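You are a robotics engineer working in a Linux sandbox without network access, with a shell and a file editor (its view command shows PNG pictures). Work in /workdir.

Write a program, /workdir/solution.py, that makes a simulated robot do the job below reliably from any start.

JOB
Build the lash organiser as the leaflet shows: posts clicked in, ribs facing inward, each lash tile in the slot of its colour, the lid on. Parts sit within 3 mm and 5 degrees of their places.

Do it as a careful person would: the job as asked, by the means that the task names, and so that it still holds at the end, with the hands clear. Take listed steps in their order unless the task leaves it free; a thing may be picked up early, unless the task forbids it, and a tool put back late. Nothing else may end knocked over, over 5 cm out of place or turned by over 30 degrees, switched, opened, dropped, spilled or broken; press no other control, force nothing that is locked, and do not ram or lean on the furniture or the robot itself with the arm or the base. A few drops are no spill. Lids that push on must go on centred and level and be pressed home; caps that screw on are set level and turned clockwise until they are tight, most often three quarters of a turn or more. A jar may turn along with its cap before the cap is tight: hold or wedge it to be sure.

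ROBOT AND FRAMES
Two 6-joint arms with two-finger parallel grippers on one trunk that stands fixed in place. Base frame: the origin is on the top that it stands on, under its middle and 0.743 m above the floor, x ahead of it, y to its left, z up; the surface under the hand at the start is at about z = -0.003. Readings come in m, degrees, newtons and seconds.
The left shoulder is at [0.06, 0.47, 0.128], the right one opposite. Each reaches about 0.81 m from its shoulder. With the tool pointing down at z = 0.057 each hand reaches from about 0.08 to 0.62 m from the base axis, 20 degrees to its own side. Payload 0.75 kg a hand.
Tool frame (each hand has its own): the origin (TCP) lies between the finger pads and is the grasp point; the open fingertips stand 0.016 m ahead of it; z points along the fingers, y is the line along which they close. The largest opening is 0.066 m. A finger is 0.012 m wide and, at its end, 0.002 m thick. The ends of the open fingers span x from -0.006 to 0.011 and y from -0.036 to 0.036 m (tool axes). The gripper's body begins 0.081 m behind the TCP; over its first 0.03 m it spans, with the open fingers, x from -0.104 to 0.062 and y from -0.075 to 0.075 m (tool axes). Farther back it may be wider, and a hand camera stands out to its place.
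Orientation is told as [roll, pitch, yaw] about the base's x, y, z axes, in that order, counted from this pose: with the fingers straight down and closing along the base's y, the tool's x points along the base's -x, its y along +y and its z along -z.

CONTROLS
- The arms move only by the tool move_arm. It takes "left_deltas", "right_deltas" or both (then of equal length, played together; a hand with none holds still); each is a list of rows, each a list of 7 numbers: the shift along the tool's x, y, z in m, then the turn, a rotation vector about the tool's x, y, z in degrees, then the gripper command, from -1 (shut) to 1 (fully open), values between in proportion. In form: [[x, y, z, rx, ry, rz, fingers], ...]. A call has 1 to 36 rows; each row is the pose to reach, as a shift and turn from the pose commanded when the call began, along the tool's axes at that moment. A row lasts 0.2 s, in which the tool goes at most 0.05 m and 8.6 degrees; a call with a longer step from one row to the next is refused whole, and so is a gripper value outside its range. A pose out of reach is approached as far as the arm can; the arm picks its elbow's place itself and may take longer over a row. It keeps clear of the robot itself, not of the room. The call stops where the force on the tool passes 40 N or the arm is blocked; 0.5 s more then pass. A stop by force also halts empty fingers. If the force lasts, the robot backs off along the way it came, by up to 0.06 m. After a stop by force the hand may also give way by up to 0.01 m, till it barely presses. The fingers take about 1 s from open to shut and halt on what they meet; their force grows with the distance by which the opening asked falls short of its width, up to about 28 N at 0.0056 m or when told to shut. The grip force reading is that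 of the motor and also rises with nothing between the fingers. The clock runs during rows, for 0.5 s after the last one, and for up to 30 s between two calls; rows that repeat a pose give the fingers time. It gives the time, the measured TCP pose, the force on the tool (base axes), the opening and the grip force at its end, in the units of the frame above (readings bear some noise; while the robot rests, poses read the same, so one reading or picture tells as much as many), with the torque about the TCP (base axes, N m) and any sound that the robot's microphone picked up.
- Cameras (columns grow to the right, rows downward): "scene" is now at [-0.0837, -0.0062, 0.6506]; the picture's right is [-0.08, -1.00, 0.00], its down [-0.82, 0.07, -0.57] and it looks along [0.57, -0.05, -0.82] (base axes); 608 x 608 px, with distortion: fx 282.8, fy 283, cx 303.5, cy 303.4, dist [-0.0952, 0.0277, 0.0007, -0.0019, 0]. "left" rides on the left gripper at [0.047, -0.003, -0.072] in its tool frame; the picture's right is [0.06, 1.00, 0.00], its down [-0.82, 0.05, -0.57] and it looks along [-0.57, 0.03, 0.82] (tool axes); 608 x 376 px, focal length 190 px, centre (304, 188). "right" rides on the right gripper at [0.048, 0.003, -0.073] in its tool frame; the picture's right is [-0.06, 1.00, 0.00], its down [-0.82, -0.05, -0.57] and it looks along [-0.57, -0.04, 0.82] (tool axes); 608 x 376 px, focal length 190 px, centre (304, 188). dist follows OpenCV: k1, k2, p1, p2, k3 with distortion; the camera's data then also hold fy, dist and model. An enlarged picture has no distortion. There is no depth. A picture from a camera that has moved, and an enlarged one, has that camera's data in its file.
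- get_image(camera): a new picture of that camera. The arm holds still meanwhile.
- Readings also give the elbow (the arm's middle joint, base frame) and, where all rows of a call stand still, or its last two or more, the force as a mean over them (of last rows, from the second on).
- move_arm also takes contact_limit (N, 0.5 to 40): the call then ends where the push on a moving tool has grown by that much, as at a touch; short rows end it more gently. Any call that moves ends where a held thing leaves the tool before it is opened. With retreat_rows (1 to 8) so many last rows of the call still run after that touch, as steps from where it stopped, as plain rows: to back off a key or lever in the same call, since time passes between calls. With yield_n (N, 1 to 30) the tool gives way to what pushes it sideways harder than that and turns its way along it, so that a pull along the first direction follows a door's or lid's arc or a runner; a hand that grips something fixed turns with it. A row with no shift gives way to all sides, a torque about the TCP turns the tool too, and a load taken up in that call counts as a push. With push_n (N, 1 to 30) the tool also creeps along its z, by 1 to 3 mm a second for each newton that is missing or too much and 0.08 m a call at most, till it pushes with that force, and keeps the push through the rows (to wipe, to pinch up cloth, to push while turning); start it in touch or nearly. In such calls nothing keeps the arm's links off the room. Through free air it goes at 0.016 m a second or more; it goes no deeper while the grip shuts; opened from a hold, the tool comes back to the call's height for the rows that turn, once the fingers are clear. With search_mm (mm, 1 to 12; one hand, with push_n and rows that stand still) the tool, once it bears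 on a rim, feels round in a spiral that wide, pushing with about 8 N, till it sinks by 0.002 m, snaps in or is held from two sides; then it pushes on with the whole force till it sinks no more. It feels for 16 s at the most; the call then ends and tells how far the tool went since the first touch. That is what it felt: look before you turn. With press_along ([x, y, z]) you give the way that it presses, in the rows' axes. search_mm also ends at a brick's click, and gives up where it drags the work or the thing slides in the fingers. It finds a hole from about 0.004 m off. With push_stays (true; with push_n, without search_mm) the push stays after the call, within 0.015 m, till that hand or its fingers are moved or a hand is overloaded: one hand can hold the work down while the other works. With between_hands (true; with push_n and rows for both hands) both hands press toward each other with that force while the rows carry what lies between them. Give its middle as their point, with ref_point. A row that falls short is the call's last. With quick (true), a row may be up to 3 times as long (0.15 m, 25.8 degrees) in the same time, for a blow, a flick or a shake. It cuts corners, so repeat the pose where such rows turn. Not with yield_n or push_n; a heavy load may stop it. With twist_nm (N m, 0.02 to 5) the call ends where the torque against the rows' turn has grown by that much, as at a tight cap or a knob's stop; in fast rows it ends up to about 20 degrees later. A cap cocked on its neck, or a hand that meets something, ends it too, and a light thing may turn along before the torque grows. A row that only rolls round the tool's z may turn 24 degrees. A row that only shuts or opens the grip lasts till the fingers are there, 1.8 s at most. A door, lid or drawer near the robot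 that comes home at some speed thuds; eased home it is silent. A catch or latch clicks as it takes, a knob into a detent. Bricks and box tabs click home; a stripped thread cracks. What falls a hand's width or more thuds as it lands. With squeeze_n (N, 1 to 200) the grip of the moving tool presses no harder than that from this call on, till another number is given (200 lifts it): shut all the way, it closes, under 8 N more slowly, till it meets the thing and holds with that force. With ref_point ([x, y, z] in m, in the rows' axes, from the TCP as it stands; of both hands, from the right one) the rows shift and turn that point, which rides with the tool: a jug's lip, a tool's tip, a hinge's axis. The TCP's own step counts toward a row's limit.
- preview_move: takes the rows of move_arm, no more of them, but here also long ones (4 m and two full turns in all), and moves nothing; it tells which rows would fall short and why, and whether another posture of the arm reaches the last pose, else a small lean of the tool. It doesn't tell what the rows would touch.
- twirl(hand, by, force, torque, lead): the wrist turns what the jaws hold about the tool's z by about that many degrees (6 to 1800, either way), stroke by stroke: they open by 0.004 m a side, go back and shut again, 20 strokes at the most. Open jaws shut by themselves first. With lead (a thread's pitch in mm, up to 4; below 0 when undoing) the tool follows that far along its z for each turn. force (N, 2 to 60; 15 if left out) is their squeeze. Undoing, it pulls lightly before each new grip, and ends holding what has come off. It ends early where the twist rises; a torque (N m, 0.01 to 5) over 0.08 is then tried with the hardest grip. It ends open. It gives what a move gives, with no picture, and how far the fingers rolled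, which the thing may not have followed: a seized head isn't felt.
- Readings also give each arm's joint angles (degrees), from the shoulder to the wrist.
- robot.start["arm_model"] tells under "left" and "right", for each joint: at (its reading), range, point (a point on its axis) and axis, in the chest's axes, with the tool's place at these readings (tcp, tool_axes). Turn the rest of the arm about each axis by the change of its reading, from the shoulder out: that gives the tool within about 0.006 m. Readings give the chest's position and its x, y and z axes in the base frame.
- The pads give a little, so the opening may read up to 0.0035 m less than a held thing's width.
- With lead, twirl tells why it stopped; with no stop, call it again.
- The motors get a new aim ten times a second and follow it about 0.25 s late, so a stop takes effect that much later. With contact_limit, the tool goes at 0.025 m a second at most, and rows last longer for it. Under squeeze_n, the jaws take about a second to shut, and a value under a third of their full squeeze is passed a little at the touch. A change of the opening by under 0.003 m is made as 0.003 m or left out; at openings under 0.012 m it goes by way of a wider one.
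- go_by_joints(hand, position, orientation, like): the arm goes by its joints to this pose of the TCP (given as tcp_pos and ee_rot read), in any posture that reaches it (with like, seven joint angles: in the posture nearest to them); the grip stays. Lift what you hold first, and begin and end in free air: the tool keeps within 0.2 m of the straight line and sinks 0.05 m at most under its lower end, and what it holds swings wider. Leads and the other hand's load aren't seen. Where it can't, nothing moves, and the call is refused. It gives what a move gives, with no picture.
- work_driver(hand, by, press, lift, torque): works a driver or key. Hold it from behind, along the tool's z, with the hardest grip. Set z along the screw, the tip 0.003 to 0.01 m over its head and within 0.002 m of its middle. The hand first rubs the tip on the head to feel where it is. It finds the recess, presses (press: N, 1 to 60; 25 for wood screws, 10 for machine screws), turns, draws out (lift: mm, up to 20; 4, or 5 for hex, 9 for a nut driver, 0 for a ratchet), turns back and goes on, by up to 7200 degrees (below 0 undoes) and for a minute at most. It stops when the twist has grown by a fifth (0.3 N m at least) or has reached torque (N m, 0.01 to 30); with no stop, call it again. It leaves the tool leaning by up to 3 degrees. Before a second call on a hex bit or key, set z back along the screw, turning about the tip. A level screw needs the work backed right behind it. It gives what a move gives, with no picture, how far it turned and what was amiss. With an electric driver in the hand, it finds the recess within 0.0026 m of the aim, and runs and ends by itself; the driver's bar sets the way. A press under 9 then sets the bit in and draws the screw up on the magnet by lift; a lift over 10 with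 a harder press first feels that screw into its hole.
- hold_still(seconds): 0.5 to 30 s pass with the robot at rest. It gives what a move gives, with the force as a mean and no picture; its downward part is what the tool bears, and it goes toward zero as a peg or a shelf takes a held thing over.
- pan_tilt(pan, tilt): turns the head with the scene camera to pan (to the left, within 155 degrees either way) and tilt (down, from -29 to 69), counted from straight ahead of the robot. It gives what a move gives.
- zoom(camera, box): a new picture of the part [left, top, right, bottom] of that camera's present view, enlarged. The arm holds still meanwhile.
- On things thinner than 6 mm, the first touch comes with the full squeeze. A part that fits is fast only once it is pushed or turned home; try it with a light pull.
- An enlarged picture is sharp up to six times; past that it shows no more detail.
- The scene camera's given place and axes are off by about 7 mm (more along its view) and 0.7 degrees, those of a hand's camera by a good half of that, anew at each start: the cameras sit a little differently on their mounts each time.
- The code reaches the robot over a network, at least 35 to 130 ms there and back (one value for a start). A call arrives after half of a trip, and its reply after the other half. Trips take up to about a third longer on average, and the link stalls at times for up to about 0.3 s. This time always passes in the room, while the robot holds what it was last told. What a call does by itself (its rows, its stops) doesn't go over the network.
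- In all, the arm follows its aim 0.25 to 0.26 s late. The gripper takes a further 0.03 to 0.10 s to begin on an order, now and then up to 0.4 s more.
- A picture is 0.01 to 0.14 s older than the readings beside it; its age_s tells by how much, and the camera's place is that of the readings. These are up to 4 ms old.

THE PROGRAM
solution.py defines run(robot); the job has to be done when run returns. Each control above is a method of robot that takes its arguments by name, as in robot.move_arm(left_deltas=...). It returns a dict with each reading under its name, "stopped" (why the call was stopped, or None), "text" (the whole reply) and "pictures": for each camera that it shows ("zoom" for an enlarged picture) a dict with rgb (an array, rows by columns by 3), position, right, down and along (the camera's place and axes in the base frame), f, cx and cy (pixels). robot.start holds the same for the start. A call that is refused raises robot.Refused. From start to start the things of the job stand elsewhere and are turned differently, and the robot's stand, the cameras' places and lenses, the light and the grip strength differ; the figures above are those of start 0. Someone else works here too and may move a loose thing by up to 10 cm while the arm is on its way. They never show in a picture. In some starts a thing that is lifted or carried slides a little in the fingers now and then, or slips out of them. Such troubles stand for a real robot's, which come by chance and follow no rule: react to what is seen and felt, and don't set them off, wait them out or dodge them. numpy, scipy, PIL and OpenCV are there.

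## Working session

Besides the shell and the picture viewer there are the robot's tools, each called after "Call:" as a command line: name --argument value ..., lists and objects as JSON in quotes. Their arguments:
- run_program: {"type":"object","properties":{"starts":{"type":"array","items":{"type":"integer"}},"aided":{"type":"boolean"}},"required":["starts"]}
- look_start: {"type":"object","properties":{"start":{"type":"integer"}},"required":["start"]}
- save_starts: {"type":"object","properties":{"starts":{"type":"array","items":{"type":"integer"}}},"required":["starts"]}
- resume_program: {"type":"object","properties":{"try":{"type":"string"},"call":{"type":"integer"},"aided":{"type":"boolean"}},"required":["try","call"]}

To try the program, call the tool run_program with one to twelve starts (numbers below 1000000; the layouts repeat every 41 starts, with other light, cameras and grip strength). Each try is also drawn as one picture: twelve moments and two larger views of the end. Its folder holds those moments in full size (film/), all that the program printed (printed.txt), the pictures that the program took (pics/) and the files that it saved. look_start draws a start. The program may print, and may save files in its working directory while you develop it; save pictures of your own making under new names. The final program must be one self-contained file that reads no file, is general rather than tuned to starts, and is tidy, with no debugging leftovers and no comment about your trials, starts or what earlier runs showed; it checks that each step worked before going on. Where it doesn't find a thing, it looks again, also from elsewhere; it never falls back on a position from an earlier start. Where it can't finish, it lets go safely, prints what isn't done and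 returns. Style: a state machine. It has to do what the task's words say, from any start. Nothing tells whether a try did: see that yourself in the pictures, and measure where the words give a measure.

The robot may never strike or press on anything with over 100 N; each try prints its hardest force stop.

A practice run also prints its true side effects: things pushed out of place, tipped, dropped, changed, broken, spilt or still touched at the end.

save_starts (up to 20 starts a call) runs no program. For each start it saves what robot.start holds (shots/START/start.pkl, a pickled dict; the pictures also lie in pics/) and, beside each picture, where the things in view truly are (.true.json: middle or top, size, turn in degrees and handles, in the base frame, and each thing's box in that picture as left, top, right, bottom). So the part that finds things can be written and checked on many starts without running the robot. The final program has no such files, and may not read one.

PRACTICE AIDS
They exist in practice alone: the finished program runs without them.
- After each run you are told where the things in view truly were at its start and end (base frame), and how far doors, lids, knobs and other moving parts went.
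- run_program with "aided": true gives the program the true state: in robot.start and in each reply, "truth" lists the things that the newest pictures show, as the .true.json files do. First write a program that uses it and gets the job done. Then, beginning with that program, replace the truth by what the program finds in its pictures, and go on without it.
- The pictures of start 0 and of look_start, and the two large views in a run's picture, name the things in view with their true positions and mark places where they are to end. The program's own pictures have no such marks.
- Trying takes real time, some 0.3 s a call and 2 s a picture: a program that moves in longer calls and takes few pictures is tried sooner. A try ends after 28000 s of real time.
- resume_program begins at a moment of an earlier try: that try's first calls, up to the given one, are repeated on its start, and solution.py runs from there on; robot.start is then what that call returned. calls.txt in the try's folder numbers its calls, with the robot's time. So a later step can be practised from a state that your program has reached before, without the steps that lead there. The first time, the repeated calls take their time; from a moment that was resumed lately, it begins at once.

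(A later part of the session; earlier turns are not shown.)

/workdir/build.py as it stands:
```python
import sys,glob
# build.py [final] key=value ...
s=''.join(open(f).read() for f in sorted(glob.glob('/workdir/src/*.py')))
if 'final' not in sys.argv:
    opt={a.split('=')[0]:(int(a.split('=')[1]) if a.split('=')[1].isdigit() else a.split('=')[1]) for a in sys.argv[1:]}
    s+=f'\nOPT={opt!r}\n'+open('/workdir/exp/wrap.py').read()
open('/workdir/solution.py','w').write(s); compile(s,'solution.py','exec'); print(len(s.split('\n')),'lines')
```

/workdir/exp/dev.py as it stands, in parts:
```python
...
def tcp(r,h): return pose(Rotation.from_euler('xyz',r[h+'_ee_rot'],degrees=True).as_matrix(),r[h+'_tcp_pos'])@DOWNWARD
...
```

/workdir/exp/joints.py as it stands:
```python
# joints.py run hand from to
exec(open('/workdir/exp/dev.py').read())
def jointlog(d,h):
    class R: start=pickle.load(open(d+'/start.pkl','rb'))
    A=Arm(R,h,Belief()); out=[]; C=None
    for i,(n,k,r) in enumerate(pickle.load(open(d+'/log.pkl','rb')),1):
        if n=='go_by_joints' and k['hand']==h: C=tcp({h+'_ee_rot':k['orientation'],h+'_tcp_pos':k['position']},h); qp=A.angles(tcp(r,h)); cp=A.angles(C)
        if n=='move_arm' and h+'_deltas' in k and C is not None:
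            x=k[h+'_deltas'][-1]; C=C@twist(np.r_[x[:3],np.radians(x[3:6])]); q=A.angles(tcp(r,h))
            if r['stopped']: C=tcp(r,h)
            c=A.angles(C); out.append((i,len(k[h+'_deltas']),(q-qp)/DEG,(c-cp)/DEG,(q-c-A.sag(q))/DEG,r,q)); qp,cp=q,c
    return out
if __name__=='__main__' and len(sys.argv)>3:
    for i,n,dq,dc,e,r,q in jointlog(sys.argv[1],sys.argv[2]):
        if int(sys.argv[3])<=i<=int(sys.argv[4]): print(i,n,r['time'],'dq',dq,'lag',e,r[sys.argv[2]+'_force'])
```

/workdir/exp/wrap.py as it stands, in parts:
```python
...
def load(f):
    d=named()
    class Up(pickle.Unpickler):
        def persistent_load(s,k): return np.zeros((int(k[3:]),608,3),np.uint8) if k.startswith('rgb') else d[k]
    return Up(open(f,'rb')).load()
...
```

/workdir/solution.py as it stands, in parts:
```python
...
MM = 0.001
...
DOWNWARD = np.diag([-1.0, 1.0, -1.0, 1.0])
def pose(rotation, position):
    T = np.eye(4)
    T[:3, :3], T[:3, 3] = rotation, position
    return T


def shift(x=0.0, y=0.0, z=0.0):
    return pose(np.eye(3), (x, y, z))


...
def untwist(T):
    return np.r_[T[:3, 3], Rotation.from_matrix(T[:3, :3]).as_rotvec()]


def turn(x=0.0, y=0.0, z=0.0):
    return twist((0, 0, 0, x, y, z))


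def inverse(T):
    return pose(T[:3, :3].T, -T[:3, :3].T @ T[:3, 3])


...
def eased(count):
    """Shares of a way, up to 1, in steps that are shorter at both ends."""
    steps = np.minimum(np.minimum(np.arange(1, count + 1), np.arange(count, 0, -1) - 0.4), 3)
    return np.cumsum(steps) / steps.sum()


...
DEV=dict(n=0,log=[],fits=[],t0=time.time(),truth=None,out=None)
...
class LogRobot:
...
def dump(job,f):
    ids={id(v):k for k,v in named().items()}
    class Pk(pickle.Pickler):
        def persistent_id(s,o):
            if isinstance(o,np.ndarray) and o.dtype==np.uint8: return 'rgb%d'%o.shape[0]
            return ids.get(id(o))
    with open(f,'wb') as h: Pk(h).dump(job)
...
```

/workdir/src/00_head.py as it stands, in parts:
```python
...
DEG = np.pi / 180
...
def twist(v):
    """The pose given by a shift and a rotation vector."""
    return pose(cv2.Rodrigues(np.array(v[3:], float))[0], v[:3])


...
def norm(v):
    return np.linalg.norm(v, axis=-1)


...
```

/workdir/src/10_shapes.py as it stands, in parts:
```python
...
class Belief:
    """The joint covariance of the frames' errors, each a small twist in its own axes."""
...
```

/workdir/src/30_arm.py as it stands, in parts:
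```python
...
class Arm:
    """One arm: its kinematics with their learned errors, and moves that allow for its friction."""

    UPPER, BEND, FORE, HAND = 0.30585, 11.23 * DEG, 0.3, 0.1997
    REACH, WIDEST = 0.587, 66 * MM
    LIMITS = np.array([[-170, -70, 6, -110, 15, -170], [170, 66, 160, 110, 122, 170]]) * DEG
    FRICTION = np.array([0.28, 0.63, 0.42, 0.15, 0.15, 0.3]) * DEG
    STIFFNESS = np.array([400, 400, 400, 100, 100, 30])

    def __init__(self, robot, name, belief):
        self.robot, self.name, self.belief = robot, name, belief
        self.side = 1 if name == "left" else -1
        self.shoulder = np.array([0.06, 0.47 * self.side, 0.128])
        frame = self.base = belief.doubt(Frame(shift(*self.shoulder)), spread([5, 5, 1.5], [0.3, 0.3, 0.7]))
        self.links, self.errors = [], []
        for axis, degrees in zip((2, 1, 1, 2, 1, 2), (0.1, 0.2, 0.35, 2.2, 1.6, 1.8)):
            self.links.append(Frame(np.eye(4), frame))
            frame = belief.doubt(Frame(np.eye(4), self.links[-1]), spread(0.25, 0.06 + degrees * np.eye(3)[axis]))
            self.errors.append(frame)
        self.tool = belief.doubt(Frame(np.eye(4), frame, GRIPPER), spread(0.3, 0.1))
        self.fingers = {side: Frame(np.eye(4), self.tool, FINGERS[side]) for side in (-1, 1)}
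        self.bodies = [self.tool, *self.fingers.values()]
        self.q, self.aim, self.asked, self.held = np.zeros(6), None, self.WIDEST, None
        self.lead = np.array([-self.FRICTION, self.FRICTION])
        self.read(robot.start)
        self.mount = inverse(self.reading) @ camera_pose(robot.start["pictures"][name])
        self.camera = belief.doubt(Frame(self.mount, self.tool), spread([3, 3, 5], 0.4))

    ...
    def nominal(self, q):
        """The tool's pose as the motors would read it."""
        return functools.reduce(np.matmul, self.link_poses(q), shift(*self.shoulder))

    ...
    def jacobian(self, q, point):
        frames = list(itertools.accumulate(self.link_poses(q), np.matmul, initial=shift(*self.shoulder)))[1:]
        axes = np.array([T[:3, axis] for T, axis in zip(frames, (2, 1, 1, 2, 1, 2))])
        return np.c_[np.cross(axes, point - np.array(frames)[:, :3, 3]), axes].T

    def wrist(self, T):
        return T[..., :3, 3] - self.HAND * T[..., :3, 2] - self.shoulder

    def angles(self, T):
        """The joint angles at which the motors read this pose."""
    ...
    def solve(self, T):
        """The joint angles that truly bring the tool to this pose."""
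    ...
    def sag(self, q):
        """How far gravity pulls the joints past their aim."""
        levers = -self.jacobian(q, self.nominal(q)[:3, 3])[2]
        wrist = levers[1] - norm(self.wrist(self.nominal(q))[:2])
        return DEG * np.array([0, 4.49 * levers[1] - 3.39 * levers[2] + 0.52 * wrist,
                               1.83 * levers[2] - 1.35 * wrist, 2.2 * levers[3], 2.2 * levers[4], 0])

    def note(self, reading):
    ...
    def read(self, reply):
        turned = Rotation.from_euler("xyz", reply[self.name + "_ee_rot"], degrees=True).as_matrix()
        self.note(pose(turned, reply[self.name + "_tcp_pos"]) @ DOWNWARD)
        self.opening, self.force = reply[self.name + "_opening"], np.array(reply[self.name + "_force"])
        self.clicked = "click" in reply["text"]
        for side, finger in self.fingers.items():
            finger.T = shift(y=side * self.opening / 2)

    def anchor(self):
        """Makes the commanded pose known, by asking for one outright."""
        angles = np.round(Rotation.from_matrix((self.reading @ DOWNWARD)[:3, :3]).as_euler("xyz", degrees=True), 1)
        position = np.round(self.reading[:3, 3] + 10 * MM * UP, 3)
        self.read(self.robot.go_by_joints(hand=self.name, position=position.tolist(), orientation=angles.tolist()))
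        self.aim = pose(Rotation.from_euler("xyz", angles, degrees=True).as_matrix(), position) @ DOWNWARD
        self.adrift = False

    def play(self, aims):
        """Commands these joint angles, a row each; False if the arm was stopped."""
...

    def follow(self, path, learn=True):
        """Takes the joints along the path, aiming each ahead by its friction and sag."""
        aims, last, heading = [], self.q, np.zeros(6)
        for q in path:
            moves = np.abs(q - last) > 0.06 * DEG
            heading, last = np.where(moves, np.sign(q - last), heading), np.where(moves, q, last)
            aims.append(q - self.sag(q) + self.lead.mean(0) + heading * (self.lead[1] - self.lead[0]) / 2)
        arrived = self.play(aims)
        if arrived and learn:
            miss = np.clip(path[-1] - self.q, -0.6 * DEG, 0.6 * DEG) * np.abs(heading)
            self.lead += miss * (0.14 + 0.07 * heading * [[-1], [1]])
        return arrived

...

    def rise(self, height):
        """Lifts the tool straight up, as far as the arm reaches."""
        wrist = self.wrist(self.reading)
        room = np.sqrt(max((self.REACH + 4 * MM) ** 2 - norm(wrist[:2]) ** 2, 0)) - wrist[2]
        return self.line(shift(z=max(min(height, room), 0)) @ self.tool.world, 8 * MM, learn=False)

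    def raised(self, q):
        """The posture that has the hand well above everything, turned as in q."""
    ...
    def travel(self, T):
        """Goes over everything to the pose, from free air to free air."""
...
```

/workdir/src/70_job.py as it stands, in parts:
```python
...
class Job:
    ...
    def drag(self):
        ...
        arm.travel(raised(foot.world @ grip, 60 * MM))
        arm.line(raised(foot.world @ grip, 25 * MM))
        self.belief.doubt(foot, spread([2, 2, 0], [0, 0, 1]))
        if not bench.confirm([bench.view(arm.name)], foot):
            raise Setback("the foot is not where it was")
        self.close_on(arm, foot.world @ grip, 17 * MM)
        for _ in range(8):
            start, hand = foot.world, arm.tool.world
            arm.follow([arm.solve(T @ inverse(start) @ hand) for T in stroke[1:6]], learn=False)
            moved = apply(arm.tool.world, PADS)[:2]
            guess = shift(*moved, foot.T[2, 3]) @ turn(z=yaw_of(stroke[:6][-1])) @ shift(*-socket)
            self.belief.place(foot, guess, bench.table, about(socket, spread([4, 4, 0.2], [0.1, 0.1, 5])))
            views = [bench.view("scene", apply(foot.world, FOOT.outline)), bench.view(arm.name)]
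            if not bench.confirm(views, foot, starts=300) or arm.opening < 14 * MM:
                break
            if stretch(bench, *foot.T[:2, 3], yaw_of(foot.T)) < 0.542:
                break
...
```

```bash
cd /workdir && cat > exp/fric.py <<'E'
sys_argv=__import__('sys').argv[1:]; __import__('sys').argv=['']
exec(open('/workdir/exp/joints.py').read())
rows=[]
dirs=[d for p in sys_argv for d in sorted(glob.glob('/workdir/runs/'+p))]
for d in dirs:
  if not os.path.exists(d+'/start.pkl'): os.system(f"cp /workdir/shots/{d.split('start')[-1]}/start.pkl {d}/")
  for h in('left','right'):
    class R: start=pickle.load(open(d+'/start.pkl','rb'))
    A=Arm(R,h,Belief()); C=None
    for i,(n,k,r) in enumerate(pickle.load(open(d+'/log.pkl','rb')),1):
        if n=='go_by_joints' and k['hand']==h: C=tcp({h+'_ee_rot':k['orientation'],h+'_tcp_pos':k['position']},h); qp=A.angles(tcp(r,h))
        if n=='move_arm' and h+'_deltas' in k and C is not None:
            cs=np.array([A.angles(C)]+[A.angles(C@twist(np.r_[x[:3],np.radians(x[3:6])])) for x in k[h+'_deltas']])
            x=k[h+'_deltas'][-1]; C=C@twist(np.r_[x[:3],np.radians(x[3:6])]); q=A.angles(tcp(r,h))
            if r['stopped']: C=tcp(r,h); qp=q; continue
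            dc=cs[-1]-cs[max(0,len(cs)-4)]; dq=q-qp
            lev=-A.jacobian(q,A.nominal(q)[:3,3])[2]; w=lev[1]-norm(A.wrist(A.nominal(q))[:2])
            rows.append((d[-12:]+h,(q-cs[-1])/DEG,dc/DEG,dq/DEG,lev,w,len(cs)-1,(cs[-1]-cs[-2])/DEG,A.sag(q)/DEG)); qp=q
g=np.array([r[0] for r in rows]); e,dc,dq,lev,w,n,last,sag=(np.array([r[k] for r in rows]) for k in range(1,9))
for j in range(6):
    ok=(abs(dc[:,j])>0.5)&(abs(dq[:,j])>0.45)&(n>1)&(abs(e[:,j]-sag[:,j])<1.6)&((np.sign(dq[:,j])==np.sign(dc[:,j]))|(abs(dc[:,j])>2)); s=np.sign(dc[:,j])
    X={1:[lev[:,1],lev[:,2],w,s,s*sag[:,1]],2:[lev[:,2],w,s,s*sag[:,2]],3:[lev[:,3],s,s*abs(sag[:,3])],4:[lev[:,4],s,s*abs(sag[:,4])]}.get(j,[s])
    X=np.array(X+[last[:,j],1+0*s]).T[ok]; y=e[ok,j]; c=np.linalg.lstsq(X,y,rcond=None)[0]; res=y-X@c
    print(j,ok.sum(),c,'+-',np.sqrt(np.diag(np.linalg.inv(X.T@X)))*res.std(),'sd %.2f'%res.std())
    if j<3: print('    per arm fr',np.array([(res*s[ok])[g[ok]==a].mean() for a in sorted(set(g[ok]))]),'\n    off',np.array([res[g[ok]==a].mean() for a in sorted(set(g[ok]))]))
E
python3 exp/fric.py '008*' '009*'; python3 exp/fric.py '009*'
```

```text
0 197 [-0.27 -0.02 -0.  ] +- [0.02 0.01 0.01] sd 0.13
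    per arm fr [ 0.11 -0.05  0.1  -0.04  0.01  0.08  0.   -0.06  0.04  0.01  0.07 -0.03 -0.07  0.04 -0.02  0.01 -0.14 -0.21  0.02 -0.2 ] 
    off [-0.06 -0.01 -0.01  0.02 -0.02 -0.04  0.02 -0.07  0.    0.03  0.04  0.04 -0.03  0.01 -0.01  0.02 -0.08  0.21  0.    0.2 ]
1 256 [ 3.17 -2.74  0.58 -0.35 -0.25 -0.05  0.43] +- [0.17 0.62 0.63 0.04 0.04 0.02 0.14] sd 0.18
    per arm fr [ 0.01  0.03  0.03  0.   -0.04 -0.03  0.08 -0.02 -0.05 -0.02 -0.02 -0.01 -0.04 -0.02 -0.02  0.01 -0.02  0.02  0.03  0.11] 
    off [ 0.07  0.    0.    0.09  0.01 -0.11  0.01  0.02 -0.   -0.    0.01  0.07  0.02  0.03 -0.07  0.02 -0.13  0.04  0.05  0.  ]
2 268 [ 1.18 -0.94 -0.72  0.61 -0.08  0.19] +- [0.89 0.97 0.22 0.41 0.03 0.26] sd 0.26
    per arm fr [ 0.14  0.    0.08  0.04 -0.03 -0.14  0.06 -0.01 -0.04 -0.02  0.05 -0.04  0.1  -0.06 -0.01 -0.13 -0.03 -0.1  -0.07  0.19] 
    off [-0.06  0.05 -0.07 -0.11  0.01  0.16 -0.02 -0.05  0.03 -0.01  0.02 -0.07  0.05 -0.03  0.06 -0.02  0.11 -0.1  -0.01 -0.08]
3 221 [ 2.07 -0.01 -0.53 -0.15  0.02] +- [0.32 0.03 0.2  0.03 0.02] sd 0.23
4 253 [ 1.61 -0.12 -0.02 -0.04  0.03] +- [0.3  0.03 0.19 0.02 0.01] sd 0.22
5 265 [-0.32 -0.03  0.03] +- [0.02 0.01 0.01] sd 0.24
0 18 [-0.37 -0.04  0.04] +- [0.05 0.04 0.04] sd 0.15
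    per arm fr [-0.07 -0.05  0.1  -0.03] 
    off [-0.06  0.05  0.02  0.03]
1 64 [ 2.74 -3.15  1.97 -0.35 -0.21 -0.02  0.65] +- [0.37 1.14 1.41 0.09 0.07 0.08 0.27] sd 0.25
    per arm fr [-0.03  0.   -0.02  0.13] 
    off [-0.08  0.07  0.06  0.05]
2 68 [ 2.27 -2.24 -0.54  0.21 -0.05 -0.09] +- [1.18 1.55 0.25 0.5  0.06 0.33] sd 0.27
    per arm fr [-0.03 -0.12 -0.06  0.19] 
    off [ 0.09 -0.12 -0.02 -0.11]
3 36 [ 0.36  0.26 -1.79 -0.31  0.23] +- [0.89 0.11 0.59 0.13 0.07] sd 0.35
4 66 [ 1.83 -0.12 -0.41  0.09  0.04] +- [0.54 0.05 0.31 0.05 0.03] sd 0.26
5 62 [-0.38 -0.06  0.08] +- [0.05 0.03 0.04] sd 0.31
```

```bash
cd /workdir && python3 - <<'E'
import re
s=open('src/30_arm.py').read()
s=s.replace('''        return DEG * np.array([0, 4.49 * levers[1] - 3.39 * levers[2] + 0.52 * wrist,
                               1.83 * levers[2] - 1.35 * wrist, 2.2 * levers[3], 2.2 * levers[4], 0])
''','''        return DEG * np.array([0, 0.43 + 3.17 * levers[1] - 2.74 * levers[2] + 0.58 * wrist,
                               0.19 + 1.18 * levers[2] - 0.94 * wrist, 1.9 * levers[3], 1.9 * levers[4], 0])
''')
s=s.replace("FRICTION = np.array([0.28, 0.63, 0.42, 0.15, 0.15, 0.3]) * DEG","FRICTION = np.array([0.28, 0.27, 0.27, 0.1, 0.1, 0.3]) * DEG")
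s=s.replace("        self.lead = np.array([-self.FRICTION, self.FRICTION])\n","")
a=s.index("    def follow("); b=s.index("    def rise(")
s=s[:a]+'''    def follow(self, path):
        """Takes the joints along the path, aiming each ahead by its sag and by its friction, which grows with load."""
        aims, last, heading = [], self.q, np.zeros(6)
        for q in path:
            moves = np.abs(q - last) > 0.06 * DEG
            heading, last = np.where(moves, np.sign(q - last), heading), np.where(moves, q, last)
            aims.append(q - self.sag(q) + heading * (self.FRICTION + 0.32 * np.abs(self.sag(q))))
        return self.play(aims)

    def line(self, T, step=6 * MM):
        """Moves the tool straight to the pose."""
        start = self.tool.world
        way = untwist(inverse(start) @ T)
        count = int((norm(way[:3]) + 0.15 * norm(way[3:])) / step) + 2
        return self.follow([self.solve(start @ twist(way * share)) for share in eased(count)])

'''+s[b:]
s=s.replace(", learn=False","").replace(" + self.lead.mean(0)","")
s=s.replace('self.clicked = "click" in reply["text"]','self.clicked = any(sound in reply["text"].partition("heard")[2] for sound in ("snap", "click"))')
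open('src/30_arm.py','w').write(s)
s=open('src/70_job.py').read().replace(", learn=False",""); open('src/70_job.py','w').write(s)
E
python3 build.py; cat >> solution.py <<'E'

def run(robot):
    r=DEV['robot']=LogRobot(robot); pickle.dump(robot.start,open('start.pkl','wb'))
    a=Arm(r,'left',Belief()); a.anchor()
    T=shift(0.27,0.0,0.16)@turn(z=-1.2)@DOWNWARD@turn(y=-20*DEG)
    a.travel(raised(T,0.03)); a.line(T)
    c=a.angles(a.aim); e=np.eye(6)*DEG
    for st,n in ((0.04,14),(0.08,12),(0.13,12),(0.2,12),(0.3,12),(0.5,10)):
        for k in range(n):
            c=c+st*e[4]; a.play([c])
    for k in range(8):
        a.play([c+0.04*e[4]*i for i in range(1,11)]); c=c+0.4*e[4]
    for st,n in ((0.02,12),(0.04,12),(0.08,10)):
        for k in range(n):
            c=c+st*e[1]; a.play([c])
    pickle.dump(DEV['log'],open('log.pkl','wb'))
E
```

```text
1503 lines
```

Call:
run_program --starts '[3]' --aided true

```text
start 3: the program ran to its end; ended at 116 s after 117 calls; force stops 0; side effects: none; picture: runs/010_start3/film.png
truly, at the start (base frame, m): organiser foot middle [0.275, -0.064, 0.005], turned -27.0 degrees; ribbed side panel middle [0.351, -0.354, 0.019], turned -87.0 degrees; end panel middle [0.268, -0.417, 0.019], turned -87.0 degrees; ribbed side panel middle [0.307, -0.356, 0.019], turned -87.0 degrees; end panel middle [0.261, -0.301, 0.019], turned -87.0 degrees; white lash tile middle [0.352, 0.245, 0.03], turned 7.0 degrees; yellow lash tile middle [0.36, 0.173, 0.03], turned 7.0 degrees; orange lash tile middle [0.344, 0.316, 0.03], turned 7.0 degrees; red lash tile middle [0.363, 0.149, 0.03], turned 7.0 degrees; pink lash tile middle [0.349, 0.269, 0.03], turned 7.0 degrees; purple lash tile middle [0.341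, 0.34, 0.03], turned 7.0 degrees; blue lash tile middle [0.357, 0.197, 0.03], turned 7.0 degrees; teal lash tile middle [0.346, 0.292, 0.03], turned 7.0 degrees; green lash tile middle [0.355, 0.221, 0.03], turned 7.0 degrees; organiser lid middle [0.44, -0.349, 0.016], turned -87.0 degrees; corner post middle [0.082, 0.127, 0.001], turned -68.0 degrees
truly, at the end (base frame, m): organiser foot middle [0.275, -0.064, 0.005], turned -27.0 degrees; ribbed side panel middle [0.351, -0.354, 0.019], turned -87.0 degrees; end panel middle [0.268, -0.417, 0.019], turned -87.0 degrees; ribbed side panel middle [0.307, -0.356, 0.019], turned -87.0 degrees; end panel middle [0.261, -0.301, 0.019], turned -87.0 degrees; white lash tile middle [0.352, 0.245, 0.03], turned 7.0 degrees; yellow lash tile middle [0.36, 0.173, 0.03], turned 7.0 degrees; orange lash tile middle [0.344, 0.316, 0.03], turned 7.0 degrees; red lash tile middle [0.363, 0.149, 0.03], turned 7.0 degrees; pink lash tile middle [0.349, 0.269, 0.03], turned 7.0 degrees; purple lash tile middle [0.341, 0.34, 0.03], turned 7.0 degrees; blue lash tile middle [0.357, 0.197, 0.03], turned 7.0 degrees; teal lash tile middle [0.346, 0.292, 0.03], turned 7.0 degrees; green lash tile middle [0.355, 0.221, 0.03], turned 7.0 degrees; organiser lid middle [0.44, -0.349, 0.016], turned -87.0 degrees; corner post middle [0.082, 0.127, 0.001], turned -68.0 degrees
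```

```bash
cd /workdir && cat > /tmp/a.py <<'E'
import sys; sys.argv=['']
exec(open('/workdir/exp/joints.py').read())
L=jointlog('runs/010_start3','left'); p=None
for i,n,dq,dc,e,r,q in L:
    x=np.array(r['left_tcp_pos'])*1e3
    if p is not None: print(i,n,'dc',dc[[1,4]],'dp',np.round(x-p,1),'lag',e[[1,3,4,5]])
    p=x
E
python3 /tmp/a.py
```

```text
3 7 dc [ 0.66 -5.43] dp [ -0.1   0.4 -30.3] lag [-0.94 -0.03 -0.43  0.02]
4 1 dc [0.   0.04] dp [-0.2  0.3 -1.2] lag [-0.91 -0.02 -0.56  0.01]
5 1 dc [0.   0.04] dp [ 0.4  0.3 -0.5] lag [-0.8   0.19 -0.41 -0.01]
6 1 dc [0.   0.04] dp [ 0.   0.2 -0.6] lag [-0.76  0.2  -0.42 -0.  ]
7 1 dc [0.   0.04] dp [-0.1  0.1 -0.4] lag [-0.71  0.21 -0.39 -0.02]
8 1 dc [-0.    0.04] dp [0. 0. 0.] lag [-0.71  0.21 -0.43 -0.02]
9 1 dc [0.   0.04] dp [0. 0. 0.] lag [-0.71  0.21 -0.47 -0.02]
10 1 dc [0.   0.04] dp [0. 0. 0.] lag [-0.71  0.21 -0.51 -0.02]
11 1 dc [-0.    0.04] dp [0. 0. 0.] lag [-0.71  0.21 -0.55 -0.02]
12 1 dc [0.   0.04] dp [-1.4  1.6 -2.5] lag [-0.42  0.1   0.31 -0.08]
13 1 dc [0.   0.04] dp [0. 0. 0.] lag [-0.42  0.1   0.27 -0.08]
14 1 dc [-0.    0.04] dp [0. 0. 0.] lag [-0.42  0.1   0.23 -0.08]
15 1 dc [0.   0.04] dp [0. 0. 0.] lag [-0.42  0.1   0.19 -0.08]
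16 1 dc [0.   0.04] dp [0. 0. 0.] lag [-0.42  0.1   0.15 -0.08]
17 1 dc [0.   0.04] dp [0. 0. 0.] lag [-0.42  0.1   0.11 -0.08]
18 1 dc [-0.    0.08] dp [0. 0. 0.] lag [-0.42  0.1   0.03 -0.08]
19 1 dc [0.   0.08] dp [0. 0. 0.] lag [-0.42  0.1  -0.05 -0.08]
20 1 dc [0.   0.08] dp [0. 0. 0.] lag [-0.41 -0.03 -0.12  0.02]
21 1 dc [-0.    0.08] dp [-0.2  0.6 -0.3] lag [-0.4  -0.02 -0.01  0.02]
22 1 dc [0.   0.08] dp [0. 0. 0.] lag [-0.4  -0.02 -0.09  0.02]
23 1 dc [-0.    0.08] dp [0. 0. 0.] lag [-0.4  -0.02 -0.17  0.02]
24 1 dc [0.   0.08] dp [0. 0. 0.] lag [-0.4  -0.02 -0.25  0.02]
25 1 dc [-0.    0.08] dp [-0.2  0.4 -0.2] lag [-0.36 -0.   -0.1   0.  ]
26 1 dc [-0.    0.08] dp [0. 0. 0.] lag [-0.36 -0.   -0.18  0.  ]
27 1 dc [0.   0.08] dp [-0.4  0.4  0. ] lag [-0.4   0.02 -0.16 -0.03]
28 1 dc [0.   0.08] dp [0. 0. 0.] lag [-0.4   0.02 -0.24 -0.03]
29 1 dc [0.   0.08] dp [-0.2  0.4 -0.2] lag [-0.42  0.02 -0.25 -0.04]
30 1 dc [-0.    0.13] dp [0. 0. 0.] lag [-0.42  0.02 -0.38 -0.04]
31 1 dc [0.   0.13] dp [0. 0. 0.] lag [-0.42  0.02 -0.51 -0.04]
32 1 dc [0.   0.13] dp [-0.3  2.3 -0.8] lag [-0.4   0.14  0.06  0.04]
33 1 dc [-0.    0.13] dp [-0.5  0.  -0.1] lag [-0.37 -0.05  0.06  0.04]
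34 1 dc [0.   0.13] dp [-0.1  0.3  0. ] lag [-0.37 -0.04  0.05  0.04]
35 1 dc [0.   0.13] dp [0. 0. 0.] lag [-0.37 -0.04 -0.08  0.04]
36 1 dc [-0.    0.13] dp [-0.2  0.5 -0.1] lag [-0.41 -0.03 -0.13  0.04]
37 1 dc [0.   0.13] dp [-0.1  0.3 -1.1] lag [-0.37 -0.03 -0.33  0.04]
38 1 dc [0.   0.13] dp [-0.4  0.5 -0.1] lag [-0.37 -0.01 -0.24  0.01]
39 1 dc [0.   0.13] dp [0. 0. 0.] lag [-0.31  0.   -0.22 -0.  ]
40 1 dc [-0.    0.13] dp [-0.1  0.8 -0.3] lag [-0.32  0.01 -0.18  0.02]
41 1 dc [0.   0.13] dp [0. 0. 0.] lag [-0.32  0.01 -0.31  0.02]
42 1 dc [0.  0.2] dp [-0.1  0.3 -0.1] lag [-0.38  0.01 -0.56  0.03]
43 1 dc [-0.   0.2] dp [-0.8  0.8 -0.9] lag [-0.43  0.04 -0.72 -0.04]
44 1 dc [0.  0.2] dp [-0.6  1.7 -0.7] lag [-0.39  0.08 -0.32 -0.05]
45 1 dc [0.  0.2] dp [-0.4  1.   0. ] lag [-0.4  -0.03 -0.16  0.03]
46 1 dc [0.  0.2] dp [-0.1  0.1 -0.1] lag [-0.36 -0.02 -0.24  0.02]
47 1 dc [0.  0.2] dp [-0.3  1.7 -0.6] lag [-0.36  0.01  0.03  0.05]
48 1 dc [0.  0.2] dp [0.  0.1 0. ] lag [-0.37  0.01 -0.17  0.05]
49 1 dc [0.  0.2] dp [-0.6  0.9 -0.3] lag [-0.38  0.04 -0.09  0.01]
50 1 dc [-0.   0.2] dp [0. 0. 0.] lag [-0.38  0.04 -0.29  0.01]
51 1 dc [0.  0.2] dp [-0.4  1.2 -0.5] lag [-0.36  0.06 -0.1   0.01]
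52 1 dc [0.  0.2] dp [0. 0. 0.] lag [-0.36  0.06 -0.3   0.01]
53 1 dc [0.  0.2] dp [-0.5  1.1 -0.1] lag [-0.34  0.09 -0.04 -0.02]
54 1 dc [-0.   0.3] dp [0.  0.1 0. ] lag [-0.35  0.09 -0.35 -0.01]
55 1 dc [0.  0.3] dp [-0.5  1.2 -0.3] lag [-0.4  -0.01 -0.38  0.07]
56 1 dc [0.  0.3] dp [-0.3  0.6 -0.2] lag [-0.34  0.02 -0.34  0.04]
57 1 dc [0.  0.3] dp [-0.3  0.6 -0.1] lag [-0.34  0.03 -0.43  0.03]
58 1 dc [0.  0.3] dp [-0.3  1.1 -0.3] lag [-0.35  0.05 -0.45  0.03]
59 1 dc [-0.   0.3] dp [-0.4  0.5 -0.1] lag [-0.34  0.07 -0.53  0.  ]
60 1 dc [0.  0.3] dp [-0.5  1.5 -0.5] lag [-0.38  0.09 -0.49  0.  ]
61 1 dc [0.  0.3] dp [-1.2  1.9 -0.2] lag [-0.35  0.04 -0.01  0.  ]
62 1 dc [-0.   0.3] dp [-0.5  1.4 -0.1] lag [-0.38  0.07  0.11 -0.01]
63 1 dc [0.  0.3] dp [0.  0.1 0. ] lag [-0.39  0.06 -0.2   0.  ]
64 1 dc [0.  0.3] dp [-0.5  1.3 -0.3] lag [-0.33  0.1   0.04 -0.02]
65 1 dc [0.  0.3] dp [-0.7  1.2  0. ] lag [-0.34  0.13  0.19 -0.06]
66 1 dc [0.  0.5] dp [-0.4  1.2 -0.2] lag [-0.38  0.04 -0.03  0.02]
67 1 dc [-0.   0.5] dp [-0.2  0.2  0. ] lag [-0.37  0.05 -0.41  0.  ]
68 1 dc [0.  0.5] dp [-1.7  2.2 -0.5] lag [-0.35  0.   -0.11 -0.05]
69 1 dc [0.  0.5] dp [-0.5  1.1 -0.2] lag [-0.38 -0.09 -0.32  0.01]
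70 1 dc [0.  0.5] dp [-0.5  2.6 -0.3] lag [-0.35  0.07  0.01 -0.03]
71 1 dc [0.  0.5] dp [-0.4  0.9 -0.1] lag [-0.34  0.08 -0.17  0.06]
72 1 dc [0.  0.5] dp [-0.5  1.4 -0.2] lag [-0.35  0.1  -0.29  0.05]
73 1 dc [0.  0.5] dp [-0.7  1.2  0. ] lag [-0.36  0.13 -0.36  0.01]
74 1 dc [0.  0.5] dp [-0.3  1.2 -0.3] lag [-0.39  0.15 -0.6   0.02]
75 1 dc [0.  0.5] dp [-2.   2.9 -0.2] lag [-0.32  0.03  0.08 -0.08]
76 10 dc [0.  0.4] dp [-0.2  0.9  0.3] lag [-0.37  0.04 -0.07 -0.07]
77 10 dc [-0.   0.4] dp [-0.3  0.6  0. ] lag [-0.3   0.06 -0.12 -0.09]
78 10 dc [0.  0.4] dp [-0.9  1.4  0. ] lag [-0.34 -0.02 -0.11  0.03]
79 10 dc [-0.   0.4] dp [-0.4  1.3 -0.3] lag [-0.33  0.   -0.14  0.03]
80 10 dc [0.  0.4] dp [-0.4  0.4  0.2] lag [-0.3   0.02 -0.28 -0.01]
81 10 dc [-0.   0.4] dp [-0.2  1.8 -0.6] lag [-0.29  0.15 -0.27 -0.03]
82 10 dc [0.  0.4] dp [-0.2  1.   0. ] lag [-0.28  0.17 -0.36 -0.02]
83 10 dc [0.  0.4] dp [-1.9  1.3  0. ] lag [-0.31 -0.21 -0.23  0.06]
84 1 dc [ 0.02 -0.  ] dp [0. 0. 0.] lag [-0.33 -0.21 -0.23  0.06]
85 1 dc [0.02 0.  ] dp [0. 0. 0.] lag [-0.35 -0.21 -0.23  0.06]
86 1 dc [0.02 0.  ] dp [0. 0. 0.] lag [-0.37 -0.21 -0.23  0.06]
87 1 dc [0.02 0.  ] dp [0. 0. 0.] lag [-0.39 -0.21 -0.23  0.06]
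88 1 dc [ 0.02 -0.  ] dp [-0.2  0.5  0. ] lag [-0.38 -0.19 -0.01  0.05]
89 1 dc [0.02 0.  ] dp [0. 0. 0.] lag [-0.4  -0.19 -0.01  0.05]
90 1 dc [0.02 0.  ] dp [0. 0. 0.] lag [-0.42 -0.19 -0.01  0.05]
91 1 dc [0.02 0.  ] dp [0. 0. 0.] lag [-0.44 -0.19 -0.01  0.05]
92 1 dc [ 0.02 -0.  ] dp [0. 0. 0.] lag [-0.46 -0.19 -0.01  0.05]
93 1 dc [0.02 0.  ] dp [ 0.1 -0.3  0. ] lag [-0.48 -0.2  -0.12  0.06]
94 1 dc [0.02 0.  ] dp [0. 0. 0.] lag [-0.5  -0.2  -0.12  0.06]
95 1 dc [0.02 0.  ] dp [0. 0. 0.] lag [-0.52 -0.2  -0.12  0.06]
96 1 dc [0.04 0.  ] dp [ 0.1  0.8 -1.8] lag [-0.31 -0.07  0.18  0.02]
97 1 dc [ 0.04 -0.  ] dp [ 0.1  0.1 -0.1] lag [-0.35 -0.07  0.16  0.04]
98 1 dc [0.04 0.  ] dp [0. 0. 0.] lag [-0.39 -0.07  0.16  0.04]
99 1 dc [0.04 0.  ] dp [0. 0. 0.] lag [-0.43 -0.07  0.16  0.04]
100 1 dc [0.04 0.  ] dp [0. 0. 0.] lag [-0.47 -0.07  0.16  0.04]
101 1 dc [0.04 0.  ] dp [0. 0. 0.] lag [-0.51 -0.07  0.16  0.04]
102 1 dc [0.04 0.  ] dp [0. 0. 0.] lag [-0.55 -0.07  0.16  0.04]
103 1 dc [0.04 0.  ] dp [ 0.2 -0.5  0. ] lag [-0.62 -0.08 -0.07  0.05]
104 1 dc [0.04 0.  ] dp [0. 0. 0.] lag [-0.66 -0.08 -0.07  0.05]
105 1 dc [0.04 0.  ] dp [0. 0. 0.] lag [-0.7  -0.08 -0.07  0.05]
106 1 dc [0.04 0.  ] dp [ 0.1 -0.3 -0.1] lag [-0.74 -0.09 -0.19  0.05]
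107 1 dc [0.04 0.  ] dp [0. 0. 0.] lag [-0.78 -0.09 -0.19  0.05]
108 1 dc [0.08 0.  ] dp [ 0.4  0.6 -2.3] lag [-0.6   0.14 -0.1  -0.02]
109 1 dc [ 0.08 -0.  ] dp [ 0.2 -0.2  0. ] lag [-0.69  0.14 -0.21 -0.  ]
110 1 dc [0.08 0.  ] dp [ 0.  -0.6  0.2] lag [-0.74  0.13 -0.25 -0.03]
111 1 dc [0.08 0.  ] dp [-0.6  1.1 -2.7] lag [-0.49 -0.03  0.13  0.05]
112 1 dc [ 0.08 -0.  ] dp [0. 0. 0.] lag [-0.57 -0.03  0.13  0.05]
113 1 dc [0.08 0.  ] dp [ 0.1 -0.3 -0.2] lag [-0.58 -0.03  0.12  0.05]
114 1 dc [ 0.08 -0.  ] dp [-0.2 -0.2 -0.7] lag [-0.62 -0.03  0.01  0.02]
115 1 dc [0.08 0.  ] dp [ 0.2 -0.2 -0.7] lag [-0.62 -0.03 -0.08  0.03]
116 1 dc [0.08 0.  ] dp [ 0.1 -0.2 -0.5] lag [-0.64 -0.03 -0.15  0.04]
117 1 dc [ 0.08 -0.  ] dp [ 0.4  0.4 -2.6] lag [-0.26  0.11  0.2   0.11]
```

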